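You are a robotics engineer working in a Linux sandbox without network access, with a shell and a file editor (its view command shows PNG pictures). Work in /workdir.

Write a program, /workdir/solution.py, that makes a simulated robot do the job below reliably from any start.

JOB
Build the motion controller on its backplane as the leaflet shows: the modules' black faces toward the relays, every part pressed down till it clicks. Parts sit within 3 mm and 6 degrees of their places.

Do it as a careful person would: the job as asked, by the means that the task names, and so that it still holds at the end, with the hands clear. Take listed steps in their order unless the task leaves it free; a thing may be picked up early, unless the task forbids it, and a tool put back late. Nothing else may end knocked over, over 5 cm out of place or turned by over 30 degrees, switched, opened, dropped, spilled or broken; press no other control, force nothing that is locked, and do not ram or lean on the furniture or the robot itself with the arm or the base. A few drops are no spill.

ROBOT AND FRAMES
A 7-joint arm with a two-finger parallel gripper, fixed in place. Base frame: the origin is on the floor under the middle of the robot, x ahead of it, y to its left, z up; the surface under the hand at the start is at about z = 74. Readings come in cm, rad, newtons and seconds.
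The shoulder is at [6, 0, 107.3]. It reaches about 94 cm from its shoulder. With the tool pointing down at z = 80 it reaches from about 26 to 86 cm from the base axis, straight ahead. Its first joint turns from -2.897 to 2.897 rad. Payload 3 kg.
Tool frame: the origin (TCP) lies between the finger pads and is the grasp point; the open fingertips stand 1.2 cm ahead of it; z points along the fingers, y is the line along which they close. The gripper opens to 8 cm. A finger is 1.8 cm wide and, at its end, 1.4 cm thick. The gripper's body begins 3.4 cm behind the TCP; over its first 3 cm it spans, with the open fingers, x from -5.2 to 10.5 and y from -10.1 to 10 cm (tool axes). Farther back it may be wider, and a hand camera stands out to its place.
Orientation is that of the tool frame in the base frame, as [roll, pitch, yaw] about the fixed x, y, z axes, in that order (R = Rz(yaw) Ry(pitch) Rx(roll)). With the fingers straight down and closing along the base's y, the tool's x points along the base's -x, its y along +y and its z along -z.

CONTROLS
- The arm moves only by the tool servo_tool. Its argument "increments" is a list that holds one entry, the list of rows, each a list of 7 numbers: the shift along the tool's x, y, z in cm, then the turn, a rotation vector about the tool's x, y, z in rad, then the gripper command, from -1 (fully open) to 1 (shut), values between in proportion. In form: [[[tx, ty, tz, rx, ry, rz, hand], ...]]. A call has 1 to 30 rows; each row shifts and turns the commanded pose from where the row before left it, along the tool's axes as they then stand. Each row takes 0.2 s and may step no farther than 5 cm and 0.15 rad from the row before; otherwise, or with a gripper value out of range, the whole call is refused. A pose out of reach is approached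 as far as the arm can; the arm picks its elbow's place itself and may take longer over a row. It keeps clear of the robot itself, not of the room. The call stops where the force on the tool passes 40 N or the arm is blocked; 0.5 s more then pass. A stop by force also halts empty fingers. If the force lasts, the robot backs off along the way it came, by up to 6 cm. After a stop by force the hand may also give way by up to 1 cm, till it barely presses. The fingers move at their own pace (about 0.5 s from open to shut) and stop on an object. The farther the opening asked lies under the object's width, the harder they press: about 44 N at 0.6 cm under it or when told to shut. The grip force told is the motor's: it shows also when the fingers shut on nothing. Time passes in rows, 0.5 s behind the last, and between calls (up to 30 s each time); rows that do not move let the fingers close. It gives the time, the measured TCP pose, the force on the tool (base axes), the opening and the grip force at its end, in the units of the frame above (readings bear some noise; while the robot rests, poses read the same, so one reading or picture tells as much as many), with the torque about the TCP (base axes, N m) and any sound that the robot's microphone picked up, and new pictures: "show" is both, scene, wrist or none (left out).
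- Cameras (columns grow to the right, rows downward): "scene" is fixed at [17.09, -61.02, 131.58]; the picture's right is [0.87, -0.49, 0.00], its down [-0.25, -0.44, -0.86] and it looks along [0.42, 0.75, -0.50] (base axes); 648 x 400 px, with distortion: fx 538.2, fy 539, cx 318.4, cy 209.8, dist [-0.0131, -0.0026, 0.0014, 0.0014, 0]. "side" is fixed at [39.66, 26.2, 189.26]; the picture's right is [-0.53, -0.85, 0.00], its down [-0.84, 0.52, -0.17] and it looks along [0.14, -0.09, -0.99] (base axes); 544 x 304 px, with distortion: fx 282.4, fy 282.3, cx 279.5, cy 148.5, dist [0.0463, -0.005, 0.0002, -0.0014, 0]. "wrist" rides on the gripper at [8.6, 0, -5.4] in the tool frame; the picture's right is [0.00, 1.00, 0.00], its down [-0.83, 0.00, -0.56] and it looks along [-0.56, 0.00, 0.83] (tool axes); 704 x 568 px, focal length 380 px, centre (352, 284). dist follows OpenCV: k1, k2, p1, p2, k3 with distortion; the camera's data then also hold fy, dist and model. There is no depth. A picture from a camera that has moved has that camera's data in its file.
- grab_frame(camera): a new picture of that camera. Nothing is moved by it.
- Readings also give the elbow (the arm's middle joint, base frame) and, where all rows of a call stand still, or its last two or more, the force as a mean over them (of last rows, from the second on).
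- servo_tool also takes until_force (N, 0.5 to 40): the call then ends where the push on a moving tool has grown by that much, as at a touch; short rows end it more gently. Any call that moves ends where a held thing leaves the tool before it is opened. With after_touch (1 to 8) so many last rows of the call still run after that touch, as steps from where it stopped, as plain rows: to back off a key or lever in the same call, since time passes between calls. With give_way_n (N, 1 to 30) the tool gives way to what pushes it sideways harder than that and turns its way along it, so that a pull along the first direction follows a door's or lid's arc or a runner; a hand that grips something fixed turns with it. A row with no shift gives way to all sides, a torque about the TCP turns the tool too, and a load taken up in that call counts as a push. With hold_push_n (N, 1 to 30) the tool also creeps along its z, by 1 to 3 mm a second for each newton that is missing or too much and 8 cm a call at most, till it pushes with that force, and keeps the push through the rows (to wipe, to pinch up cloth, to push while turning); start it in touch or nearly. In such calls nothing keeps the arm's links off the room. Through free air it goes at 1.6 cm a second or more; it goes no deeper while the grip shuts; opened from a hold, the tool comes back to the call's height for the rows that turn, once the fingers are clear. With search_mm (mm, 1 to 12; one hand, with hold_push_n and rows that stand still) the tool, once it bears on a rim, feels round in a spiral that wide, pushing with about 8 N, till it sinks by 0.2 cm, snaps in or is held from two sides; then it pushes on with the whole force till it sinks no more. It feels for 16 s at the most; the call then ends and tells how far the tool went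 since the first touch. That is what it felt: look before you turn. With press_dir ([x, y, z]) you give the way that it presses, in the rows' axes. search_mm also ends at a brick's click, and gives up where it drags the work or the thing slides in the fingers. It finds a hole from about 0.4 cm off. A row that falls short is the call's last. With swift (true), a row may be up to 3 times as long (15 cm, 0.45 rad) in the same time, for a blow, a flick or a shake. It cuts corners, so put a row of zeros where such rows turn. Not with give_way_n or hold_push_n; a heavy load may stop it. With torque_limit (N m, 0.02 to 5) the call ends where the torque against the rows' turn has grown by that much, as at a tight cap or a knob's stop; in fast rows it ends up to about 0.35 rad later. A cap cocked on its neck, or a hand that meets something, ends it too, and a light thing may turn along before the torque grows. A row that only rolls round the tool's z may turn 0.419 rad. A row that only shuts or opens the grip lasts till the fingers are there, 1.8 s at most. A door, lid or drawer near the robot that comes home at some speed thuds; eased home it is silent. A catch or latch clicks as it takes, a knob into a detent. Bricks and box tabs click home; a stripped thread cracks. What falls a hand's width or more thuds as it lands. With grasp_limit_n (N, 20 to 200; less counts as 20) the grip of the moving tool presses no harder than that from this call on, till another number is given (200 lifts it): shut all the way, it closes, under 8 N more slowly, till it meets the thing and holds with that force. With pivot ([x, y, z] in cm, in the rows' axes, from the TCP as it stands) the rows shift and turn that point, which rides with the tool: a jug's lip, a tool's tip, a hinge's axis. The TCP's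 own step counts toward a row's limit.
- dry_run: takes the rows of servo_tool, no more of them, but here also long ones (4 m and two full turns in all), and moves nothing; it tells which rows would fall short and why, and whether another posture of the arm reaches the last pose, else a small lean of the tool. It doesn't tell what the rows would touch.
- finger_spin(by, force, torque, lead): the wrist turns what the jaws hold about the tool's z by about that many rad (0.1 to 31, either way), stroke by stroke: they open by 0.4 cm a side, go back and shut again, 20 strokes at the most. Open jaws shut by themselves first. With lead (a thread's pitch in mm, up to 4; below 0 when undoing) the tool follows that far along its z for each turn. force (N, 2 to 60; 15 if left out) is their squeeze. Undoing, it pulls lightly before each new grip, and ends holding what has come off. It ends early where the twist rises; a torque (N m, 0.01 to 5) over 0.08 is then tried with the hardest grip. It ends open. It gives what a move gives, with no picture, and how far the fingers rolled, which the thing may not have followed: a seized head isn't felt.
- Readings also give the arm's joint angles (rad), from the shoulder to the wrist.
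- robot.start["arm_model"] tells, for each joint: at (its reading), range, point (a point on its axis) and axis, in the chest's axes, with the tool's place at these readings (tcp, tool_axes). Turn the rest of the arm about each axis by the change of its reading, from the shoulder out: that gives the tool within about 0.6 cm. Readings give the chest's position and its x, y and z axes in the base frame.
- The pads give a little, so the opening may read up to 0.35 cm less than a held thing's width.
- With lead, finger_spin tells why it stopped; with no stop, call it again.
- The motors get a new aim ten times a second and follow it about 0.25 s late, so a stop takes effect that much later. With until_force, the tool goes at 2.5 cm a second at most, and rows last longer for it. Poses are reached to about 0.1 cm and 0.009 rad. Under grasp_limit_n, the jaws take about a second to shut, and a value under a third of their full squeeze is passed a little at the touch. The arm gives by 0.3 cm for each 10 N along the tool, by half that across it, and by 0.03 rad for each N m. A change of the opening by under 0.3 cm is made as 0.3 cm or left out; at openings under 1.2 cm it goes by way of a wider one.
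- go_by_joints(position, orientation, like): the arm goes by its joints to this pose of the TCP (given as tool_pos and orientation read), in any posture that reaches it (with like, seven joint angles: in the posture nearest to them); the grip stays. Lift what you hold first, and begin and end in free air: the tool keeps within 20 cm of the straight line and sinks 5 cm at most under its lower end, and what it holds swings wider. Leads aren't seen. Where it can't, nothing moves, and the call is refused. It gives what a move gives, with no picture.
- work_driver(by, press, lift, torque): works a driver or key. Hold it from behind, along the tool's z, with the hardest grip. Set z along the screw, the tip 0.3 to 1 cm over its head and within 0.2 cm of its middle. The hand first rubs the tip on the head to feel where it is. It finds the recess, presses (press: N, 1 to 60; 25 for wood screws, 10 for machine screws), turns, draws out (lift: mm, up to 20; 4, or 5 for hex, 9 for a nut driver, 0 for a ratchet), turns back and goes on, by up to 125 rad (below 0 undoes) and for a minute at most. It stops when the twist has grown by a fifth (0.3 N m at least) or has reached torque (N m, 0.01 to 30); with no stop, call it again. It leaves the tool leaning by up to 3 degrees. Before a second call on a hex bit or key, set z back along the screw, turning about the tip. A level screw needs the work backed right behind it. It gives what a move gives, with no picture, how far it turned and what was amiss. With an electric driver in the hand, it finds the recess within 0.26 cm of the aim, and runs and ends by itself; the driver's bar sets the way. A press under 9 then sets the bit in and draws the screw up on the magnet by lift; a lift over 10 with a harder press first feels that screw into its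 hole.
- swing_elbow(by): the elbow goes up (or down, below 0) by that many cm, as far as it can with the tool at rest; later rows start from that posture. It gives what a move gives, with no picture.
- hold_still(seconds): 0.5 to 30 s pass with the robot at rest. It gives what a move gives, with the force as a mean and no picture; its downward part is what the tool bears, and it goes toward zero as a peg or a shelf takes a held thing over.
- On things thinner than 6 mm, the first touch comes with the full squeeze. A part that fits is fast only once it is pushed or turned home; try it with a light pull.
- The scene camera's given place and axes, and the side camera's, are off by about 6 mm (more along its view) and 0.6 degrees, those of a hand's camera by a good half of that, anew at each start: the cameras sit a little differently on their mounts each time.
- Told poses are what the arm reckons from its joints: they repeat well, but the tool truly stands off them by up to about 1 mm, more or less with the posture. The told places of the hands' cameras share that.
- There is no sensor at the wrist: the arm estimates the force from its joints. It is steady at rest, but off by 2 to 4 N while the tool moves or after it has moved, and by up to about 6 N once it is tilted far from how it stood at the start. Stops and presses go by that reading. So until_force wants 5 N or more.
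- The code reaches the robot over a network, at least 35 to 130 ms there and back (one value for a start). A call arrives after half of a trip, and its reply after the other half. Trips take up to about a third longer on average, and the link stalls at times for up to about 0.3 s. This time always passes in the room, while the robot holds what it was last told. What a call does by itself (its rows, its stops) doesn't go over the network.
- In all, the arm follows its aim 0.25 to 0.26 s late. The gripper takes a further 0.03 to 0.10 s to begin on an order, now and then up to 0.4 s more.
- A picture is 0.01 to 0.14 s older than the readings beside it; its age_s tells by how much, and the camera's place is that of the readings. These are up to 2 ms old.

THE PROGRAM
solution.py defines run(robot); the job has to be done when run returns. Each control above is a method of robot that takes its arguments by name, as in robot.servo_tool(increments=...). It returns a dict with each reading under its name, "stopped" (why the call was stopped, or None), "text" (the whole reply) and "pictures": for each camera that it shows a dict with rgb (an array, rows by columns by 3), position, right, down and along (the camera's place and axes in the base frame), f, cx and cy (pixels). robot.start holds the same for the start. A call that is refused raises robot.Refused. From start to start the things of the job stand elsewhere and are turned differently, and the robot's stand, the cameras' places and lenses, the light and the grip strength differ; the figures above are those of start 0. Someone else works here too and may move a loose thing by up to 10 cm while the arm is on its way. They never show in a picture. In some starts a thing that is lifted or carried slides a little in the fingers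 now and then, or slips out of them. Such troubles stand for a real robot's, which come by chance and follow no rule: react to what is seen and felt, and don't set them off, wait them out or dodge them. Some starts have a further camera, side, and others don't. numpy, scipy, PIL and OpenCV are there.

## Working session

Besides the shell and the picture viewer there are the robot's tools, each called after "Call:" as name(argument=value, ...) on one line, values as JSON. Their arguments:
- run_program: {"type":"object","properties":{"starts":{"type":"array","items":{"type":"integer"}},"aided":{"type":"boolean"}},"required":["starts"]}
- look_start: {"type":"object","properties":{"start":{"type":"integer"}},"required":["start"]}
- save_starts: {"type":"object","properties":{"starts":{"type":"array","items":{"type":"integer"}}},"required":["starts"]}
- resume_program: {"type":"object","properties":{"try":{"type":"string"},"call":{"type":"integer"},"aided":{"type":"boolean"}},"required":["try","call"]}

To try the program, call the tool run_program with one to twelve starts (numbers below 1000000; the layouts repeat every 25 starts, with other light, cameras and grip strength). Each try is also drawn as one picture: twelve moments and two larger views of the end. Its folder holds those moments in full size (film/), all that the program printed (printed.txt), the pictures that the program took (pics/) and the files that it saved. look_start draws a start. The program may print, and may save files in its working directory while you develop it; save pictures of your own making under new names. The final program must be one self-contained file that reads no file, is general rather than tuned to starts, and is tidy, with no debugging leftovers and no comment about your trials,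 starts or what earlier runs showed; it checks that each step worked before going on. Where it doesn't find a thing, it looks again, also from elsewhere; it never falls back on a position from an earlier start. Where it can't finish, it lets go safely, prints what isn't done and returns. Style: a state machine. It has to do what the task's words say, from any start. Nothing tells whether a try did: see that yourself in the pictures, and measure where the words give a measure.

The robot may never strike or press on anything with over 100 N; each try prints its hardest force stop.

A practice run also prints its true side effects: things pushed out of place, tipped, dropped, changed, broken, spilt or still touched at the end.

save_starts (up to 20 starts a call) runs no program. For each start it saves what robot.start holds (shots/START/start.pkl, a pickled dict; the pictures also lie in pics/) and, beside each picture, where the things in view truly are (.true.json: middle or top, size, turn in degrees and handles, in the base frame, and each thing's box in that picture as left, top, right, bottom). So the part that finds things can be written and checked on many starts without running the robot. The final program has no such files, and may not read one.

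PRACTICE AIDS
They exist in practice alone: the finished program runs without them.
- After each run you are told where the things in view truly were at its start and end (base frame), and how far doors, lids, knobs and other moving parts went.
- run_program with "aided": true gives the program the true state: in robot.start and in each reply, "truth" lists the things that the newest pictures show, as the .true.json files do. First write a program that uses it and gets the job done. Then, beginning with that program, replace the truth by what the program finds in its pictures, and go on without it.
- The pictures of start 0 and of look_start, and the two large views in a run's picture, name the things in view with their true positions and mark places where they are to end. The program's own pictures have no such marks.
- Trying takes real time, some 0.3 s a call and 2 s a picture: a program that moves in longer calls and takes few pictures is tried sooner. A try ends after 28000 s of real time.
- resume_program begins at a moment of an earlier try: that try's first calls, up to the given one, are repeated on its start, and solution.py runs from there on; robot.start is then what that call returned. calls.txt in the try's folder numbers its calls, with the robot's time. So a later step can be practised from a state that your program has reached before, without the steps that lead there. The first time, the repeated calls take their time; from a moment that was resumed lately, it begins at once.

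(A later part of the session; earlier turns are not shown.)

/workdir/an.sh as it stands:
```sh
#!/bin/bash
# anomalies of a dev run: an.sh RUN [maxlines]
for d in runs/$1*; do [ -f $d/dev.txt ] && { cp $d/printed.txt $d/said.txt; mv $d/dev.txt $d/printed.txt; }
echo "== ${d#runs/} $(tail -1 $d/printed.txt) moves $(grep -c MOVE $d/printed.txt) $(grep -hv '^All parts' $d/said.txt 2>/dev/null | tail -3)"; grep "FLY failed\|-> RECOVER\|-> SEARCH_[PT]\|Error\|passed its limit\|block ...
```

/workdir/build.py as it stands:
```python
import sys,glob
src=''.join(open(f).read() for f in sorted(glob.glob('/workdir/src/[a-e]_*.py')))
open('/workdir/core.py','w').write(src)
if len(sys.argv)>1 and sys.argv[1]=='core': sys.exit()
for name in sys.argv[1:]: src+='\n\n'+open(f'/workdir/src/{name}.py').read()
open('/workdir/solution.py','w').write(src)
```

Call:
run_program(starts=[145,139], aided=true)

```text
start 145: the program ran to its end; ended at 835 s after 368 calls; force stops 0; side effects: none; picture: runs/028_start145/film.png
truly, at the start (base frame, cm): supply module middle [74.2, 20.4, 75.9], turned 91.0 degrees; processor module middle [57.4, 49.8, 76.2], turned -143.0 degrees; input module middle [43.7, 41.2, 75.2], turned 126.0 degrees; output module middle [66.6, -22.0, 75.2], turned -45.0 degrees; safety module middle [54.5, -18.0, 75.2], turned -128.0 degrees; axis module middle [63.1, -8.1, 75.5], turned 110.0 degrees; terminal block middle [65.7, 37.0, 74.7], turned -128.0 degrees; memory block middle [54.4, 36.9, 74.7], turned 101.0 degrees; terminal block middle [44.4, 22.4, 74.7], turned 68.0 degrees; terminal block middle [75.1, -15.5, 74.7], turned 18.0 degrees; terminal block middle [76.4, 11.6, 74.7], turned -122.0 degrees; terminal block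 middle [48.0, -0.3, 74.7], turned 20.0 degrees; plug-in relay middle [44.2, 58.6, 75.1], turned 70.0 degrees; plug-in relay middle [38.7, 17.6, 75.1], turned 109.0 degrees; plug-in relay middle [72.7, 39.6, 75.1], turned -13.0 degrees; fuse carrier middle [41.0, -9.6, 74.7], turned -71.0 degrees
truly, at the end (base frame, cm): supply module middle [63.7, 26.8, 78.2], turned -90.0 degrees; processor module middle [63.7, 21.7, 78.2], turned -90.0 degrees; input module middle [63.7, 17.3, 78.2], turned -90.0 degrees; output module middle [63.7, 13.9, 78.2], turned -90.0 degrees; safety module middle [63.7, 10.5, 78.2], turned -90.0 degrees; axis module middle [63.7, 6.8, 78.2], turned -90.0 degrees; terminal block middle [65.7, 37.0, 74.7], turned -128.0 degrees; memory block middle [54.4, 36.9, 74.7], turned 101.0 degrees; terminal block middle [44.4, 22.4, 74.7], turned 68.0 degrees; terminal block middle [75.1, -15.5, 74.7], turned 18.0 degrees; terminal block middle [76.4, 11.6, 74.7], turned -122.0 degrees; terminal block middle [48.0, -0.3, 74.7], turned 20.0 degrees; plug-in relay middle [44.2, 58.6, 75.1], turned 70.0 degrees; plug-in relay middle [38.7, 17.6, 75.1], turned 109.0 degrees; plug-in relay middle [72.7, 39.6, 75.1], turned -13.0 degrees; fuse carrier middle [41.0, -9.6, 74.7], turned -71.0 degrees

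start 139: the program ran to its end; ended at 783 s after 343 calls; force stops 1, the hardest at 40 N; side effects: none; picture: runs/028_start139/film.png
truly, at the start (base frame, cm): supply module middle [71.9, 40.9, 75.9], turned -62.0 degrees; processor module middle [68.4, 28.0, 76.2], turned -105.0 degrees; input module middle [59.1, 23.7, 75.2], turned -109.0 degrees; output module middle [34.3, -6.5, 75.2], turned 73.0 degrees; safety module middle [67.3, -20.6, 75.2], turned 149.0 degrees; axis module middle [54.8, -22.4, 75.5], turned 67.0 degrees; terminal block middle [71.6, 8.8, 74.7], turned 146.0 degrees; memory block middle [71.2, 0.0, 74.7], turned -97.0 degrees; terminal block middle [54.0, 48.1, 74.7], turned 169.0 degrees; terminal block middle [66.0, -32.6, 74.7], turned -65.0 degrees; terminal block middle [45.2, -21.6, 74.7], turned 29.0 degrees; terminal block middle [72.1, -13.0, 74.7], turned 15.0 degrees; plug-in relay middle [39.6, 12.4, 75.1], turned 73.0 degrees; plug-in relay middle [41.4, 20.7, 75.1], turned 40.0 degrees; plug-in relay middle [39.7, 2.9, 75.1], turned -164.0 degrees; fuse carrier middle [75.5, -38.6, 74.7], turned 138.0 degrees
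truly, at the end (base frame, cm): supply module middle [58.7, 11.8, 78.2], turned -90.0 degrees; processor module middle [58.7, 6.7, 78.2], turned -90.0 degrees; input module middle [58.7, 2.3, 78.2], turned -90.0 degrees; output module middle [58.7, -1.1, 78.2], turned -91.0 degrees; safety module middle [58.7, -4.5, 78.2], turned -90.0 degrees; axis module middle [58.7, -8.2, 78.2], turned -90.0 degrees; terminal block middle [71.6, 8.8, 74.7], turned 146.0 degrees; memory block middle [71.2, 0.0, 74.7], turned -97.0 degrees; terminal block middle [54.0, 48.1, 74.7], turned 169.0 degrees; terminal block middle [66.0, -32.6, 74.7], turned -65.0 degrees; terminal block middle [45.2, -21.6, 74.7], turned 29.0 degrees; terminal block middle [72.1, -13.0, 74.7], turned 15.0 degrees; plug-in relay middle [39.6, 12.4, 75.1], turned 73.0 degrees; plug-in relay middle [41.4, 20.7, 75.1], turned 40.0 degrees; plug-in relay middle [39.7, 2.9, 75.1], turned -164.0 degrees; fuse carrier middle [75.5, -38.6, 74.7], turned 138.0 degrees
```

```bash
cd /workdir && ./an.sh 028 20; grep -h "WAYROUND" runs/028*/printed.txt; grep -n -B12 -A6 "passed its limit" runs/028_start139/printed.txt | cut -c1-230
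```

```text
== 028_start139 RESULT built 6  sim 783 real 397 MB 238 moves 15 
 c76 {'hold_push_n': 30, 'search_mm': 3} [58.73, 11.8, 80.07] F [0.2, 0.1, 0.6] w 5.39 snap [-0.01, 0.01, -0.09]  5:  passed its limit at 40 N 
== 028_start145 RESULT built 6  sim 835 real 407 MB 235 moves 17 
[1] t=221 c=96 APPROACH -> CHOOSE
    WAYROUND supply module 1 [0.27, -0.01, -0.01, -0.02]
    WAYROUND supply module 5 [0.85, -0.01, -0.09, -0.49]
    WAYROUND processor module 1 [0.13, -0.03, -0.03, -0.01]
    WAYROUND processor module 5 [0.76, -0.05, -0.14, -0.48]
    WAYROUND input module 1 [0.44, -0.03, -0.03, -0.02]
    WAYROUND input module 5 [1.11, -0.03, -0.13, -0.45]
    WAYROUND output module 1 [0.32, -0.03, -0.03, -0.07]
    WAYROUND output module 5 [0.92, -0.04, -0.14, -0.56]
    WAYROUND safety module 1 [0.44, -0.07, -0.07, -0.02]
    WAYROUND safety module 5 [1.04, -0.08, -0.17, -0.49]
    WAYROUND axis module 1 [0.23, -0.03, -0.03, -0.08]
    WAYROUND axis module 5 [0.86, -0.03, -0.12, -0.5]
    WAYROUND supply module 1 [0.2, 0.01, 0.01, -0.1]
    WAYROUND supply module 5 [0.78, 0.01, -0.16, -0.58]
    WAYROUND processor module 1 [0.14, 0.03, 0.03, -0.01]
    WAYROUND processor module 5 [0.68, 0.02, -0.14, -0.48]
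    WAYROUND input module 1 [0.45, 0.02, 0.02, -0.02]
    WAYROUND input module 5 [1.12, 0.02, -0.15, -0.53]
    WAYROUND output module 1 [0.35, -0.01, -0.01, -0.12]
    WAYROUND output module 5 [0.98, -0.02, -0.17, -0.62]
    WAYROUND safety module 1 [0.4, -0.0, -0.0, -0.06]
    WAYROUND safety module 5 [1.04, -0.02, -0.17, -0.56]
    WAYROUND axis module 1 [0.16, 0.03, 0.03, -0.12]
    WAYROUND axis module 5 [0.79, 0.02, -0.1, -0.53]
39-[0] t=134 c=58 GRASP -> SET_DOWN (0.0s)
40-    c61 {'until_force': 5} [55.98, 35.97, 78.09] F [-1.6, -0.1, 0.5] w 5.39   stopped in row 10: the force on the tool changed by as much as was asked; the commanded pose now lies on the r
41-[0] t=145 c=62 SET_DOWN -> CHOOSE (0.0s)
42-[0] t=145 c=62 CHOOSE -> APPROACH (0.4s)
43-  MOVE supply module SEAT [55.52 35.99 77.36] [0. 0. 1.] tilt 0 roll 0 skew 0 open 7.8 merit 1.76 -> [58.71 11.79 74.81]
44-    pic 20 APPROACH
45-[0] t=149 c=65 APPROACH -> GRASP (0.5s)
46-    c67 {'until_force': 9} [55.54, 35.98, 79.11] F [0.1, 0.5, 1.7] w 7.77   
47-[0] t=156 c=70 GRASP -> ALIGN (0.0s)
48-    c72 {'until_force': 7} [58.67, 11.78, 81.93] F [-0.5, 0.2, 1.5] w 5.35   
49-[0] t=163 c=74 ALIGN -> PRESS (0.0s)
50-    c75 {'until_force': 7} [58.71, 11.78, 81.18] F [0.4, -0.1, -2.3] w 5.35   stopped in row 6: the force on the tool changed by as much as was asked; the commanded pose now lies on the ro
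51:    c76 {'hold_push_n': 30, 'search_mm': 3} [58.73, 11.8, 80.07] F [0.2, 0.1, 0.6] w 5.39 snap [-0.01, 0.01, -0.09] stopped in row 5: the force on the tool passed its limit at 40 N (the readings are from after the stop); the c
52-[0] t=175 c=77 PRESS -> VERIFY (0.0s)
53-    pic 21 VERIFY
54-    WAYROUND supply module 1 [0.27, -0.01, -0.01, -0.02]
55-    pic 22 VERIFY
56-    pic 23 VERIFY
57-    pic 24 VERIFY
```

```bash
cd /workdir && python3 build.py && python3 -m py_compile solution.py && wc -l solution.py && awk 'length>120' solution.py | wc -l && grep -n "open(\|pickle\|truth\|print(\|import " solution.py && sed -n 1,30p solution.py && grep -n "#" solution.py | cut -c1-130
```

```text
2280 solution.py
0
10:import contextlib
11:import enum
12:import functools
13:import itertools
14:import math
16:import cv2
17:import numpy as np
18:from scipy import ndimage
19:from scipy.spatial.transform import Rotation
2063:            print("Not seen in its seat: " + ", ".join(amiss) if amiss else "All parts are in their seats.")
2266:        print(f"Not done, since {self.trouble}. Still to be put in:",
"""Builds the motion controller on its backplane, in the order of the leaflet.

The parts lie on their sides.  Each one is found with the hand camera, moved to a free
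spot if it cannot be taken where it lies, picked up with a leaning hand and stood upright,
taken again from above, and pressed into its seat till it clicks.  A state machine chooses
every step from what was last seen and felt.

Lengths are in cm, angles in rad; a pose is a 4 x 4 matrix.
"""
import contextlib
import enum
import functools
import itertools
import math

import cv2
import numpy as np
from scipy import ndimage
from scipy.spatial.transform import Rotation

# ---------------------------------------------------------------------------- geometry

X, Y, Z = np.eye(3)
AXES = np.array([X, Y, Z, -X, -Y, -Z])
DEG = math.pi / 180
CORNERS = np.array(list(itertools.product((-1.0, 1.0), repeat=3)))


def pose(rot=None, at=(0, 0, 0)):
    out = np.eye(4)
21:# ---------------------------------------------------------------------------- geometry
162:# ---------------------------------------------------------------------------- the kit
164:# What a pixel is labelled as; the last three are further looks that a surface may have.
235:# The backplane's frame: origin on the table under its middle, x along the row of bays,
236:# y from the relays toward the modules.  A module's black face is its -y face.
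287:# ---------------------------------------------------------------------------- the hand
343:# ---------------------------------------------------------------------------- the arm
346:ARM_GIVE = 0.03  # cm for each newton
570:# ---------------------------------------------------------------------------- seeing
736:# ---------------------------------------------------------------------------- finding the fixtures
812:# ---------------------------------------------------------------------------- finding the parts
1017:# ---------------------------------------------------------------------------- finding a part in any pose
1094:FAN = 12  # so many directions of edges are told apart
1249:# ---------------------------------------------------------------------------- what is where
1448:# ---------------------------------------------------------------------------- ways to hold a part
1638:# ---------------------------------------------------------------------------- planning
1853:# ---------------------------------------------------------------------------- the state machine
1857:# Views of the backplane from all sides: the point looked at, the heading on the plate, the tilt, the distance.
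1915:    # ------------------------------------------------------------------ moving
1957:    # ------------------------------------------------------------------ looking
2015:    # ------------------------------------------------------------------ states: getting to know the bench
2068:    # ------------------------------------------------------------------ states: moving a part
2233:    # ------------------------------------------------------------------ states: finding a part again
```

Call:
run_program(starts=[148,149,150,151,152,153,154,155,156,157,158,159])

```text
start 148: the program ran to its end; ended at 1806 s after 882 calls; force stops 0; side effects: none; picture: runs/029_start148/film.png
truly, at the start (base frame, cm): supply module middle [39.7, 12.4, 75.9], turned 169.0 degrees; processor module middle [65.6, 11.2, 76.2], turned 115.0 degrees; input module middle [62.6, -6.0, 75.2], turned 171.0 degrees; output module middle [50.2, -63.0, 75.2], turned -164.0 degrees; safety module middle [67.2, -52.8, 75.2], turned 34.0 degrees; axis module middle [49.3, -49.1, 75.5], turned 49.0 degrees; terminal block middle [71.0, 3.6, 74.7], turned -94.0 degrees; memory block middle [42.1, -30.8, 74.7], turned 56.0 degrees; terminal block middle [50.2, 2.2, 74.7], turned -67.0 degrees; terminal block middle [68.1, -14.1, 74.7], turned -4.0 degrees; terminal block middle [28.9, -40.4, 74.7], turned -45.0 degrees; terminal block middle [41.7, -44.9, 74.7], turned 111.0 degrees; plug-in relay middle [48.8, 12.4, 75.1], turned 159.0 degrees; plug-in relay middle [70.1, -25.2, 75.1], turned -174.0 degrees; plug-in relay middle [39.4, -4.1, 75.1], turned 43.0 degrees; fuse carrier middle [41.3, -37.3, 74.7], turned 70.0 degrees
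truly, at the end (base frame, cm): supply module middle [58.7, -18.2, 78.2], turned -90.0 degrees; processor module middle [58.7, -23.3, 78.2], turned -90.0 degrees; input module middle [58.7, -27.7, 78.2], turned -90.0 degrees; output module middle [58.7, -31.1, 78.2], turned -90.0 degrees; safety module middle [58.7, -34.5, 78.2], turned -90.0 degrees; axis module middle [58.7, -38.2, 78.2], turned -90.0 degrees; terminal block middle [58.7, -18.2, 82.0], turned -90.0 degrees; memory block middle [58.7, -23.3, 82.0], turned -90.0 degrees; terminal block middle [58.7, -27.7, 82.0], turned -90.0 degrees; terminal block middle [58.7, -31.1, 82.0], turned -90.0 degrees; terminal block middle [58.7, -34.5, 82.0], turned -89.0 degrees; terminal block middle [58.7, -38.2, 82.0], turned -90.0 degrees; plug-in relay middle [50.7, -27.2, 77.0], turned 90.0 degrees; plug-in relay middle [50.7, -22.6, 77.0], turned -90.0 degrees; plug-in relay middle [50.7, -18.0, 77.0], turned -90.0 degrees; fuse carrier middle [50.7, -33.2, 76.4], turned 90.0 degrees
All parts are in their seats.

start 149: the program ran to its end; ended at 1713 s after 810 calls; force stops 0; side effects: none; picture: runs/029_start149/film.png
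truly, at the start (base frame, cm): supply module middle [75.9, 24.6, 75.9], turned 87.0 degrees; processor module middle [61.2, 27.8, 76.2], turned 178.0 degrees; input module middle [58.2, 48.0, 75.2], turned -99.0 degrees; output module middle [39.4, -2.5, 75.2], turned -118.0 degrees; safety module middle [75.7, 10.8, 75.2], turned 37.0 degrees; axis module middle [60.9, -17.3, 75.5], turned -149.0 degrees; terminal block middle [77.4, 40.5, 74.7], turned -29.0 degrees; memory block middle [47.0, 18.8, 74.7], turned 75.0 degrees; terminal block middle [59.3, 35.7, 74.7], turned -178.0 degrees; terminal block middle [60.2, -30.5, 74.7], turned -47.0 degrees; terminal block middle [32.9, -13.2, 74.7], turned -157.0 degrees; terminal block middle [40.5, 5.3, 74.7], turned -95.0 degrees; plug-in relay middle [40.5, 19.6, 75.1], turned 157.0 degrees; plug-in relay middle [46.1, 11.9, 75.1], turned 179.0 degrees; plug-in relay middle [68.9, 36.1, 75.1], turned -21.0 degrees; fuse carrier middle [78.6, -25.9, 74.7], turned -179.0 degrees
truly, at the end (base frame, cm): supply module middle [63.7, 16.8, 78.2], turned -90.0 degrees; processor module middle [63.7, 11.7, 78.2], turned -90.0 degrees; input module middle [63.7, 7.3, 78.2], turned -90.0 degrees; output module middle [63.7, 3.9, 78.2], turned -90.0 degrees; safety module middle [63.7, 0.5, 78.2], turned -90.0 degrees; axis module middle [63.7, -3.2, 78.2], turned -90.0 degrees; terminal block middle [63.7, 16.8, 82.0], turned -91.0 degrees; memory block middle [63.7, 11.7, 82.0], turned 89.0 degrees; terminal block middle [63.7, 7.3, 82.0], turned -90.0 degrees; terminal block middle [63.7, 3.9, 82.0], turned -89.0 degrees; terminal block middle [63.7, 0.5, 82.0], turned -90.0 degrees; terminal block middle [63.7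, -3.2, 82.0], turned -90.0 degrees; plug-in relay middle [55.7, 12.4, 77.0], turned 91.0 degrees; plug-in relay middle [55.7, 17.0, 77.0], turned -90.0 degrees; plug-in relay middle [55.7, 7.8, 77.0], turned -90.0 degrees; fuse carrier middle [55.7, 1.8, 76.4], turned 91.0 degrees
All parts are in their seats.

start 150: the program ran to its end; ended at 1743 s after 825 calls; force stops 0; side effects: none; picture: runs/029_start150/film.png
truly, at the start (base frame, cm): supply module middle [75.8, 12.0, 75.9], turned -67.0 degrees; processor module middle [74.7, 27.9, 76.2], turned 178.0 degrees; input module middle [56.0, 63.3, 75.2], turned 141.0 degrees; output module middle [58.7, -12.4, 75.2], turned -130.0 degrees; safety module middle [77.3, -10.7, 75.2], turned -124.0 degrees; axis module middle [49.0, -5.8, 75.5], turned -107.0 degrees; terminal block middle [61.1, 51.3, 74.7], turned -95.0 degrees; memory block middle [82.5, 43.3, 74.7], turned -25.0 degrees; terminal block middle [58.1, 35.9, 74.7], turned -172.0 degrees; terminal block middle [72.5, -23.9, 74.7], turned -102.0 degrees; terminal block middle [47.8, -16.3, 74.7], turned 62.0 degrees; terminal block middle [46.2, 6.9, 74.7], turned -174.0 degrees; plug-in relay middle [46.7, 34.9, 75.1], turned 42.0 degrees; plug-in relay middle [38.7, 18.9, 75.1], turned -19.0 degrees; plug-in relay middle [66.1, 36.8, 75.1], turned 50.0 degrees; fuse carrier middle [44.9, 28.1, 74.7], turned 139.0 degrees
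truly, at the end (base frame, cm): supply module middle [63.7, 26.8, 78.2], turned -90.0 degrees; processor module middle [63.7, 21.7, 78.2], turned -90.0 degrees; input module middle [63.7, 17.3, 78.2], turned -90.0 degrees; output module middle [63.7, 13.9, 78.2], turned -90.0 degrees; safety module middle [63.7, 10.5, 78.2], turned -90.0 degrees; axis module middle [63.7, 6.8, 78.2], turned -91.0 degrees; terminal block middle [63.7, 26.8, 82.0], turned -90.0 degrees; memory block middle [63.7, 21.7, 82.0], turned -90.0 degrees; terminal block middle [63.7, 17.3, 82.0], turned -90.0 degrees; terminal block middle [63.7, 13.9, 82.0], turned -90.0 degrees; terminal block middle [63.7, 10.5, 82.0], turned -90.0 degrees; terminal block middle [63.7, 6.8, 82.0], turned 90.0 degrees; plug-in relay middle [55.7, 27.0, 77.0], turned -90.0 degrees; plug-in relay middle [55.7, 22.4, 77.0], turned 91.0 degrees; plug-in relay middle [55.7, 17.8, 77.0], turned -91.0 degrees; fuse carrier middle [55.7, 11.8, 76.4], turned -90.0 degrees
All parts are in their seats.

start 151: the program ran to its end; ended at 1699 s after 800 calls; force stops 1, the hardest at 42 N; side effects: none; picture: runs/029_start151/film.png
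truly, at the start (base frame, cm): supply module middle [36.5, -7.1, 75.9], turned 27.0 degrees; processor module middle [66.6, -3.1, 76.2], turned -154.0 degrees; input module middle [73.7, 12.1, 75.2], turned -92.0 degrees; output module middle [56.0, -45.2, 75.2], turned -174.0 degrees; safety module middle [71.6, -21.5, 75.2], turned 101.0 degrees; axis module middle [72.6, -58.5, 75.5], turned 46.0 degrees; terminal block middle [50.6, 21.8, 74.7], turned 66.0 degrees; memory block middle [58.1, 9.6, 74.7], turned -30.0 degrees; terminal block middle [58.3, 16.3, 74.7], turned -15.0 degrees; terminal block middle [30.9, -29.4, 74.7], turned 163.0 degrees; terminal block middle [41.5, -24.2, 74.7], turned -67.0 degrees; terminal block middle [55.1, -55.0, 74.7], turned -45.0 degrees; plug-in relay middle [44.7, 13.8, 75.1], turned -13.0 degrees; plug-in relay middle [49.0, -3.4, 75.1], turned -92.0 degrees; plug-in relay middle [57.8, -1.7, 75.1], turned 35.0 degrees; fuse carrier middle [65.6, -47.8, 74.7], turned -53.0 degrees
truly, at the end (base frame, cm): supply module middle [58.7, -13.2, 78.2], turned -90.0 degrees; processor module middle [58.7, -18.3, 78.2], turned -90.0 degrees; input module middle [58.7, -22.7, 78.2], turned -90.0 degrees; output module middle [58.7, -26.1, 78.2], turned -90.0 degrees; safety module middle [58.7, -29.5, 78.2], turned -90.0 degrees; axis module middle [58.7, -33.2, 78.2], turned -89.0 degrees; terminal block middle [58.7, -13.2, 82.0], turned -90.0 degrees; memory block middle [58.7, -18.3, 82.0], turned 90.0 degrees; terminal block middle [58.7, -22.7, 82.0], turned -90.0 degrees; terminal block middle [58.7, -26.1, 82.0], turned -90.0 degrees; terminal block middle [58.7, -29.5, 82.0], turned -90.0 degrees; terminal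 block middle [58.7, -33.2, 82.0], turned 91.0 degrees; plug-in relay middle [50.7, -17.6, 77.0], turned 91.0 degrees; plug-in relay middle [50.7, -22.2, 77.0], turned -89.0 degrees; plug-in relay middle [50.7, -13.0, 77.0], turned -90.0 degrees; fuse carrier middle [50.7, -32.8, 76.4], turned -90.0 degrees
All parts are in their seats.

start 152: the program ran to its end; ended at 1914 s after 912 calls; force stops 1, the hardest at 40 N; side effects: none; picture: runs/029_start152/film.png
truly, at the start (base frame, cm): supply module middle [70.4, 0.8, 75.9], turned 165.0 degrees; processor module middle [49.9, 42.4, 76.2], turned 81.0 degrees; input module middle [56.2, 52.4, 75.2], turned 41.0 degrees; output module middle [62.8, -14.1, 75.2], turned -13.0 degrees; safety module middle [34.3, 8.6, 75.2], turned 153.0 degrees; axis module middle [35.3, -4.6, 75.5], turned -151.0 degrees; terminal block middle [72.0, 18.9, 74.7], turned -167.0 degrees; memory block middle [63.8, 51.6, 74.7], turned -39.0 degrees; terminal block middle [43.1, 13.8, 74.7], turned -158.0 degrees; terminal block middle [44.3, 22.7, 74.7], turned 151.0 degrees; terminal block middle [58.2, -5.9, 74.7], turned 36.0 degrees; terminal block middle [37.0, -19.3, 74.7], turned 126.0 degrees; plug-in relay middle [31.5, 24.5, 75.1], turned 162.0 degrees; plug-in relay middle [67.1, 29.5, 75.1], turned -97.0 degrees; plug-in relay middle [59.0, 31.9, 75.1], turned -164.0 degrees; fuse carrier middle [43.7, -3.7, 74.7], turned 161.0 degrees
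truly, at the end (base frame, cm): supply module middle [58.7, 21.8, 78.2], turned -90.0 degrees; processor module middle [58.7, 16.7, 78.2], turned -90.0 degrees; input module middle [58.7, 12.3, 78.2], turned -90.0 degrees; output module middle [58.7, 8.9, 78.2], turned -90.0 degrees; safety module middle [58.7, 5.5, 78.2], turned -89.0 degrees; axis module middle [58.7, 1.8, 78.2], turned -90.0 degrees; terminal block middle [58.7, 21.8, 82.0], turned -90.0 degrees; memory block middle [58.7, 16.7, 82.0], turned -90.0 degrees; terminal block middle [58.7, 12.3, 82.0], turned 90.0 degrees; terminal block middle [58.7, 8.9, 82.0], turned 90.0 degrees; terminal block middle [58.7, 5.5, 82.0], turned -89.0 degrees; terminal block middle [58.7, 1.8, 82.0], turned -90.0 degrees; plug-in relay middle [50.7, 12.8, 77.1], turned -90.0 degrees; plug-in relay middle [50.7, 22.0, 77.0], turned -90.0 degrees; plug-in relay middle [50.7, 17.4, 77.0], turned -89.0 degrees; fuse carrier middle [50.7, 6.8, 76.4], turned -90.0 degrees
All parts are in their seats.

start 153: the program ran to its end; ended at 1863 s after 875 calls; force stops 0; side effects: none; picture: runs/029_start153/film.png
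truly, at the start (base frame, cm): supply module middle [67.8, 41.0, 75.9], turned -80.0 degrees; processor module middle [48.9, 47.0, 76.2], turned 90.0 degrees; input module middle [28.3, 31.4, 75.2], turned 28.0 degrees; output module middle [68.7, -15.6, 75.2], turned -172.0 degrees; safety module middle [34.6, 8.0, 75.2], turned 175.0 degrees; axis module middle [48.9, -13.1, 75.5], turned 174.0 degrees; terminal block middle [38.8, 18.2, 74.7], turned -5.0 degrees; memory block middle [66.3, 22.0, 74.7], turned -86.0 degrees; terminal block middle [42.5, 51.6, 74.7], turned 171.0 degrees; terminal block middle [74.3, -2.8, 74.7], turned -17.0 degrees; terminal block middle [64.1, 2.6, 74.7], turned -100.0 degrees; terminal block middle [61.2, -6.2, 74.7], turned -53.0 degrees; plug-in relay middle [37.7, 39.0, 75.1], turned -41.0 degrees; plug-in relay middle [40.5, 65.5, 75.1], turned -126.0 degrees; plug-in relay middle [59.4, 53.8, 75.1], turned 23.0 degrees; fuse carrier middle [81.5, 3.2, 74.7], turned -171.0 degrees
truly, at the end (base frame, cm): supply module middle [58.7, 31.8, 78.2], turned -90.0 degrees; processor module middle [58.7, 26.7, 78.2], turned -90.0 degrees; input module middle [58.7, 22.3, 78.2], turned -90.0 degrees; output module middle [58.7, 18.9, 78.2], turned -90.0 degrees; safety module middle [58.7, 15.5, 78.2], turned -90.0 degrees; axis module middle [58.7, 11.8, 78.2], turned -90.0 degrees; terminal block middle [58.7, 31.8, 82.0], turned 90.0 degrees; memory block middle [58.7, 26.7, 82.0], turned -90.0 degrees; terminal block middle [58.7, 22.3, 82.0], turned -90.0 degrees; terminal block middle [58.7, 18.9, 82.0], turned -90.0 degrees; terminal block middle [58.7, 15.5, 82.0], turned 90.0 degrees; terminal block middle [58.7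, 11.8, 82.0], turned -90.0 degrees; plug-in relay middle [50.7, 32.0, 77.0], turned -89.0 degrees; plug-in relay middle [50.8, 22.8, 77.0], turned -90.0 degrees; plug-in relay middle [50.7, 27.4, 77.0], turned -89.0 degrees; fuse carrier middle [50.7, 12.2, 76.4], turned 90.0 degrees
All parts are in their seats.

start 154: the program ran to its end; ended at 1745 s after 808 calls; force stops 0; side effects: none; picture: runs/029_start154/film.png
truly, at the start (base frame, cm): supply module middle [38.1, 72.6, 75.9], turned 173.0 degrees; processor module middle [61.3, 59.9, 76.2], turned -141.0 degrees; input module middle [72.7, 58.3, 75.2], turned -2.0 degrees; output module middle [69.6, 19.9, 75.2], turned 78.0 degrees; safety module middle [65.5, 3.3, 75.2], turned 17.0 degrees; axis module middle [55.6, -3.2, 75.5], turned 26.0 degrees; terminal block middle [43.3, 34.1, 74.7], turned -96.0 degrees; memory block middle [38.8, 61.8, 74.7], turned 24.0 degrees; terminal block middle [50.3, 68.3, 74.7], turned 103.0 degrees; terminal block middle [54.7, 6.1, 74.7], turned -100.0 degrees; terminal block middle [47.1, 8.0, 74.7], turned 111.0 degrees; terminal block middle [40.8, 24.0, 74.7], turned -137.0 degrees; plug-in relay middle [38.1, 40.2, 75.1], turned -171.0 degrees; plug-in relay middle [70.2, 40.8, 75.1], turned 65.0 degrees; plug-in relay middle [38.9, 52.8, 75.1], turned -61.0 degrees; fuse carrier middle [63.7, 12.3, 74.7], turned 159.0 degrees
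truly, at the end (base frame, cm): supply module middle [58.7, 41.8, 78.2], turned -90.0 degrees; processor module middle [58.7, 36.7, 78.2], turned -90.0 degrees; input module middle [58.7, 32.3, 78.2], turned -90.0 degrees; output module middle [58.7, 28.9, 78.2], turned -90.0 degrees; safety module middle [58.7, 25.5, 78.2], turned -90.0 degrees; axis module middle [58.7, 21.8, 78.2], turned -90.0 degrees; terminal block middle [58.7, 41.8, 82.0], turned 90.0 degrees; memory block middle [58.7, 36.7, 82.0], turned -90.0 degrees; terminal block middle [58.7, 32.3, 82.0], turned -90.0 degrees; terminal block middle [58.7, 28.9, 82.0], turned 90.0 degrees; terminal block middle [58.7, 25.5, 82.0], turned 90.0 degrees; terminal block middle [58.7, 21.8, 82.0], turned 90.0 degrees; plug-in relay middle [50.7, 32.8, 77.0], turned -91.0 degrees; plug-in relay middle [50.7, 42.0, 77.0], turned -90.0 degrees; plug-in relay middle [50.7, 37.4, 77.0], turned -90.0 degrees; fuse carrier middle [50.7, 26.8, 76.4], turned -90.0 degrees
All parts are in their seats.

start 155: the program ran to its end; ended at 1694 s after 798 calls; force stops 0; side effects: none; picture: runs/029_start155/film.png
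truly, at the start (base frame, cm): supply module middle [66.6, 35.6, 75.9], turned -162.0 degrees; processor module middle [27.2, 11.8, 76.2], turned -37.0 degrees; input module middle [42.9, 16.2, 75.2], turned 50.0 degrees; output module middle [44.2, -30.1, 75.2], turned -110.0 degrees; safety module middle [70.8, -23.6, 75.2], turned 18.0 degrees; axis module middle [59.2, -38.0, 75.5], turned 47.0 degrees; terminal block middle [48.4, 32.8, 74.7], turned -177.0 degrees; memory block middle [68.5, -5.4, 74.7], turned -3.0 degrees; terminal block middle [50.4, 15.3, 74.7], turned 170.0 degrees; terminal block middle [58.0, -47.4, 74.7], turned 8.0 degrees; terminal block middle [75.5, -36.4, 74.7], turned 177.0 degrees; terminal block middle [46.0, -10.1, 74.8], turned 164.0 degrees; plug-in relay middle [35.8, -13.9, 75.1], turned 12.0 degrees; plug-in relay middle [66.6, 16.8, 75.1], turned -108.0 degrees; plug-in relay middle [58.2, 21.5, 75.1], turned 52.0 degrees; fuse carrier middle [42.7, -2.2, 74.7], turned 166.0 degrees
truly, at the end (base frame, cm): supply module middle [58.7, 1.8, 78.2], turned -90.0 degrees; processor module middle [58.7, -3.3, 78.2], turned -90.0 degrees; input module middle [58.7, -7.7, 78.2], turned -90.0 degrees; output module middle [58.7, -11.1, 78.2], turned -90.0 degrees; safety module middle [58.7, -14.5, 78.2], turned -90.0 degrees; axis module middle [58.7, -18.2, 78.2], turned -90.0 degrees; terminal block middle [58.7, 1.8, 82.0], turned -90.0 degrees; memory block middle [58.7, -3.3, 82.0], turned -90.0 degrees; terminal block middle [58.7, -7.7, 82.0], turned -90.0 degrees; terminal block middle [58.7, -11.1, 82.0], turned -90.0 degrees; terminal block middle [58.7, -14.5, 82.0], turned 90.0 degrees; terminal block middle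 [58.7, -18.2, 82.0], turned -90.0 degrees; plug-in relay middle [50.7, -2.6, 77.0], turned 91.0 degrees; plug-in relay middle [50.7, -7.2, 77.0], turned -90.0 degrees; plug-in relay middle [50.7, 2.0, 77.0], turned -89.0 degrees; fuse carrier middle [50.7, -13.2, 76.4], turned 90.0 degrees
All parts are in their seats.

start 156: the program ran to its end; ended at 1812 s after 867 calls; force stops 0; side effects: none; picture: runs/029_start156/film.png
truly, at the start (base frame, cm): supply module middle [1.6, 64.8, 75.9], turned 110.0 degrees; processor module middle [31.9, 73.7, 76.2], turned 31.0 degrees; input module middle [-10.7, 52.9, 75.2], turned -43.0 degrees; output module middle [39.5, 46.1, 75.2], turned 168.0 degrees; safety module middle [67.0, 48.8, 75.2], turned 42.0 degrees; axis module middle [55.0, 38.5, 75.5], turned 79.0 degrees; terminal block middle [6.5, 44.2, 74.7], turned -126.0 degrees; memory block middle [-13.1, 60.2, 74.7], turned -97.0 degrees; terminal block middle [0.3, 47.6, 74.7], turned 151.0 degrees; terminal block middle [37.4, 32.0, 74.7], turned 113.0 degrees; terminal block middle [44.8, 39.6, 74.7], turned 89.0 degrees; terminal block middle [48.5, 75.6, 74.7], turned -134.0 degrees; plug-in relay middle [4.9, 55.2, 75.1], turned 147.0 degrees; plug-in relay middle [30.0, 40.4, 75.1], turned -116.0 degrees; plug-in relay middle [27.2, 47.8, 75.1], turned 125.0 degrees; fuse carrier middle [18.2, 42.0, 74.7], turned 178.0 degrees
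truly, at the end (base frame, cm): supply module middle [18.2, 63.7, 78.2], turned 0.0 degrees; processor module middle [23.3, 63.7, 78.2], turned 0.0 degrees; input module middle [27.7, 63.7, 78.2], turned 0.0 degrees; output module middle [31.1, 63.7, 78.2], turned 0.0 degrees; safety module middle [34.5, 63.7, 78.2], turned 0.0 degrees; axis module middle [38.2, 63.7, 78.2], turned 0.0 degrees; terminal block middle [18.2, 63.7, 82.0], turned 0.0 degrees; memory block middle [23.3, 63.7, 82.0], turned -1.0 degrees; terminal block middle [27.7, 63.7, 82.0], turned 0.0 degrees; terminal block middle [31.1, 63.7, 82.0], turned 0.0 degrees; terminal block middle [34.5, 63.7, 82.0], turned -179.0 degrees; terminal block middle [38.2, 63.7, 82.0], turned 180.0 degrees; plug-in relay middle [18.0, 55.7, 77.0], turned 1.0 degrees; plug-in relay middle [27.2, 55.7, 77.0], turned 0.0 degrees; plug-in relay middle [22.6, 55.7, 77.0], turned 0.0 degrees; fuse carrier middle [33.3, 55.7, 76.4], turned 0.0 degrees
All parts are in their seats.

start 157: the program ran to its end; ended at 1717 s after 821 calls; force stops 0; side effects: none; picture: runs/029_start157/film.png
truly, at the start (base frame, cm): supply module middle [43.9, -4.5, 75.9], turned 18.0 degrees; processor module middle [78.6, 6.0, 76.2], turned 136.0 degrees; input module middle [79.5, 17.9, 75.2], turned -127.0 degrees; output module middle [44.6, -39.6, 75.2], turned -82.0 degrees; safety module middle [55.8, -41.8, 75.2], turned 115.0 degrees; axis module middle [65.0, -45.0, 75.5], turned -80.0 degrees; terminal block middle [49.2, 7.4, 74.7], turned -36.0 degrees; memory block middle [41.7, -20.3, 74.7], turned -10.0 degrees; terminal block middle [75.3, -6.4, 74.7], turned -11.0 degrees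; terminal block middle [74.8, -44.8, 74.7], turned 172.0 degrees; terminal block middle [71.0, -29.1, 74.7], turned 79.0 degrees; terminal block middle [74.5, -19.5, 74.7], turned 28.0 degrees; plug-in relay middle [42.3, 13.7, 75.1], turned -145.0 degrees; plug-in relay middle [55.0, 3.4, 75.1], turned -64.0 degrees; plug-in relay middle [66.9, 8.0, 75.1], turned -59.0 degrees; fuse carrier middle [72.9, -36.7, 74.7], turned -153.0 degrees
truly, at the end (base frame, cm): supply module middle [63.7, -13.2, 78.2], turned -90.0 degrees; processor module middle [63.7, -18.3, 78.2], turned -90.0 degrees; input module middle [63.7, -22.7, 78.2], turned -90.0 degrees; output module middle [63.7, -26.1, 78.2], turned -90.0 degrees; safety module middle [63.7, -29.5, 78.2], turned -90.0 degrees; axis module middle [63.7, -33.2, 78.2], turned -90.0 degrees; terminal block middle [63.7, -13.2, 82.0], turned 90.0 degrees; memory block middle [63.7, -18.3, 82.0], turned -89.0 degrees; terminal block middle [63.7, -22.7, 82.0], turned 90.0 degrees; terminal block middle [63.7, -26.1, 82.0], turned -90.0 degrees; terminal block middle [63.7, -29.5, 82.0], turned -90.0 degrees; terminal block middle [63.7, -33.2, 82.0], turned 90.0 degrees; plug-in relay middle [55.7, -22.2, 77.0], turned 91.0 degrees; plug-in relay middle [55.8, -17.6, 77.0], turned -91.0 degrees; plug-in relay middle [55.7, -13.0, 77.0], turned 90.0 degrees; fuse carrier middle [55.7, -28.2, 76.4], turned -89.0 degrees
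All parts are in their seats.

start 158: the program ran to its end; ended at 1661 s after 821 calls; force stops 0; side effects: none; picture: runs/029_start158/film.png
truly, at the start (base frame, cm): supply module middle [34.9, -19.1, 75.9], turned 170.0 degrees; processor module middle [68.7, -18.6, 76.2], turned 76.0 degrees; input module middle [70.7, 12.7, 75.2], turned 143.0 degrees; output module middle [62.5, -43.7, 75.2], turned 83.0 degrees; safety module middle [55.9, -57.8, 75.2], turned -102.0 degrees; axis module middle [46.9, -44.3, 75.5], turned -6.0 degrees; terminal block middle [69.9, -8.6, 74.7], turned 104.0 degrees; memory block middle [53.4, 0.4, 74.7], turned 104.0 degrees; terminal block middle [48.4, 14.6, 74.7], turned -67.0 degrees; terminal block middle [44.3, -51.2, 74.7], turned 121.0 degrees; terminal block middle [70.8, -26.4, 74.7], turned 160.0 degrees; terminal block middle [71.8, -35.9, 74.7], turned -128.0 degrees; plug-in relay middle [57.4, 10.3, 75.1], turned -146.0 degrees; plug-in relay middle [32.5, 11.6, 75.1], turned -116.0 degrees; plug-in relay middle [73.2, -2.8, 75.1], turned 71.0 degrees; fuse carrier middle [67.9, -60.2, 74.7], turned -19.0 degrees
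truly, at the end (base frame, cm): supply module middle [58.7, -13.2, 78.2], turned -90.0 degrees; processor module middle [58.7, -18.3, 78.2], turned -90.0 degrees; input module middle [58.7, -22.7, 78.2], turned -90.0 degrees; output module middle [58.7, -26.1, 78.2], turned -90.0 degrees; safety module middle [58.7, -29.5, 78.2], turned -90.0 degrees; axis module middle [58.7, -33.2, 78.2], turned -90.0 degrees; terminal block middle [58.7, -13.2, 82.0], turned -91.0 degrees; memory block middle [58.7, -18.3, 82.0], turned -91.0 degrees; terminal block middle [58.7, -22.7, 82.0], turned -90.0 degrees; terminal block middle [58.7, -26.1, 82.0], turned -90.0 degrees; terminal block middle [58.7, -29.5, 82.0], turned -90.0 degrees; terminal block middle [58.7, -33.2, 82.0], turned -89.0 degrees; plug-in relay middle [50.7, -17.6, 77.0], turned -90.0 degrees; plug-in relay middle [50.7, -22.2, 77.0], turned 90.0 degrees; plug-in relay middle [50.7, -13.0, 77.0], turned -90.0 degrees; fuse carrier middle [50.7, -28.2, 76.4], turned -89.0 degrees
All parts are in their seats.

start 159: the program ran to its end; ended at 1668 s after 788 calls; force stops 0; side effects: none; picture: runs/029_start159/film.png
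truly, at the start (base frame, cm): supply module middle [69.8, -33.3, 75.9], turned 165.0 degrees; processor module middle [68.4, -15.0, 76.2], turned 119.0 degrees; input module middle [51.8, 16.6, 75.2], turned -170.0 degrees; output module middle [33.9, -44.5, 75.2], turned 173.0 degrees; safety module middle [43.2, -14.4, 75.2], turned 78.0 degrees; axis module middle [53.0, -57.9, 75.5], turned -129.0 degrees; terminal block middle [67.9, 27.3, 74.7], turned 178.0 degrees; memory block middle [35.5, 12.0, 74.7], turned -95.0 degrees; terminal block middle [37.7, 0.3, 74.7], turned -39.0 degrees; terminal block middle [73.9, -40.8, 74.7], turned -25.0 degrees; terminal block middle [41.4, -39.4, 74.7], turned -52.0 degrees; terminal block middle [69.1, -55.0, 74.7], turned 153.0 degrees; plug-in relay middle [59.6, 4.4, 75.1], turned 77.0 degrees; plug-in relay middle [33.5, -15.5, 75.1], turned 180.0 degrees; plug-in relay middle [65.1, 14.0, 75.1], turned -126.0 degrees; fuse carrier middle [57.0, -40.4, 74.7], turned 48.0 degrees
truly, at the end (base frame, cm): supply module middle [58.7, -8.2, 78.2], turned -90.0 degrees; processor module middle [58.7, -13.3, 78.2], turned -90.0 degrees; input module middle [58.7, -17.7, 78.2], turned -90.0 degrees; output module middle [58.7, -21.1, 78.2], turned -90.0 degrees; safety module middle [58.7, -24.5, 78.2], turned -90.0 degrees; axis module middle [58.7, -28.2, 78.2], turned -90.0 degrees; terminal block middle [58.7, -8.2, 82.0], turned -90.0 degrees; memory block middle [58.7, -13.3, 82.0], turned -90.0 degrees; terminal block middle [58.7, -17.7, 82.0], turned -90.0 degrees; terminal block middle [58.7, -21.1, 82.0], turned -90.0 degrees; terminal block middle [58.7, -24.5, 82.0], turned -90.0 degrees; terminal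 block middle [58.7, -28.2, 82.0], turned -90.0 degrees; plug-in relay middle [50.7, -8.0, 77.0], turned -91.0 degrees; plug-in relay middle [50.7, -17.2, 77.0], turned 91.0 degrees; plug-in relay middle [50.7, -12.6, 77.0], turned -90.0 degrees; fuse carrier middle [50.7, -23.2, 76.4], turned -90.0 degrees
All parts are in their seats.
```

```bash
cd /workdir && cp solution.py keep/solution_029.py && cp -r src keep/src_029; ls runs/029_start148 runs/029_start148/film; head -5 runs/029_start148/calls.txt; sed -n 70,80p runs/029_start148/calls.txt | cut -c1-250; for d in runs/029*; do echo $d $(ls $d/pics/*.png | wc -l) $(cat $d/printed.txt | tail -1); done
```

```text
runs/029_start148:
calls.txt
film
film.png
pics
printed.txt
solution.py

runs/029_start148/film:
00_0s.png
01_63s.png
02_113s.png
03_185s.png
04_292s.png
05_405s.png
06_627s.png
07_818s.png
08_1022s.png
09_1268s.png
10_1483s.png
11_1806s.png
1 3.0 s servo_tool
2 3.1 s grab_frame
3 8.0 s servo_tool
4 8.1 s grab_frame
5 10.7 s servo_tool
70 154.6 s servo_tool
71 155.3 s servo_tool
72 156.1 s servo_tool
73 159.0 s servo_tool
74 164.9 s servo_tool
75 166.1 s servo_tool
76 167.4 s servo_tool
77 167.5 s grab_frame
78 175.1 s servo_tool
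79 176.3 s servo_tool
80 176.3 s grab_frame
runs/029_start148 180 All parts are in their seats.
runs/029_start149 159 All parts are in their seats.
runs/029_start150 179 All parts are in their seats.
runs/029_start151 156 All parts are in their seats.
runs/029_start152 181 All parts are in their seats.
runs/029_start153 180 All parts are in their seats.
runs/029_start154 163 All parts are in their seats.
runs/029_start155 167 All parts are in their seats.
runs/029_start156 172 All parts are in their seats.
runs/029_start157 162 All parts are in their seats.
runs/029_start158 162 All parts are in their seats.
runs/029_start159 159 All parts are in their seats.
```

```bash
cd /workdir && cat vw.py | head -30; cat > /tmp/m.py <<'EOF'
import glob,cv2,numpy as np
ims=[]
for d in sorted(glob.glob('/workdir/runs/029*')):
    fs=sorted(glob.glob(d+'/pics/*_wrist.png'),key=lambda f:int(f.split('/')[-1].split('_')[0]))
    im=cv2.imread(fs[-4]); im=im[90:430,92:612]; im=cv2.resize(im,(520,340))
    cv2.putText(im,d[-3:],(5,25),0,.9,(255,255,255),2); ims.append(im)
cv2.imwrite('/workdir/view/a.png',np.vstack([np.hstack(ims[i:i+3]) for i in range(0,12,3)]))
EOF
python3 /tmp/m.py
```

```text
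from PIL import Image, ImageDraw
import glob, json, numpy as np
def mont(fs,name='view/a.png',k=1.0,cols=2,rot=0,crop=None,label=True):
    ims=[(Image.open(f) if isinstance(f,str) else Image.fromarray(f)).convert('RGB') for f in fs]
    if crop: ims=[im.crop(crop) for im in ims]
    ims=[im.rotate(rot) for im in ims]
    w,h=int(max(i.width for i in ims)*k),int(max(i.height for i in ims)*k)
    M=Image.new('RGB',(w*cols,h*((len(ims)+cols-1)//cols)))
    for i,im in enumerate(ims):
        im=im.resize((int(im.width*k),int(im.height*k)),Image.LANCZOS)
        if label and isinstance(fs[i],str): ImageDraw.Draw(im).text((3,3),fs[i].split('/')[-1],fill='red')
        M.paste(im,((i%cols)*w,(i//cols)*h))
    M.save(name)
def load(f):
    c=json.load(open(f[:-4]+'.json')); c={k:(np.array(v) if isinstance(v,list) else v) for k,v in c.items()}
    c['rgb']=np.array(Image.open(f).convert('RGB')); return c
def proj(c,P):
    d=np.atleast_2d(P)-c['position']; z=d@c['along']
    return np.c_[c['cx']+c['f']*(d@c['right'])/z, c['cy']+c.get('fy',c['f'])*(d@c['down'])/z]
```

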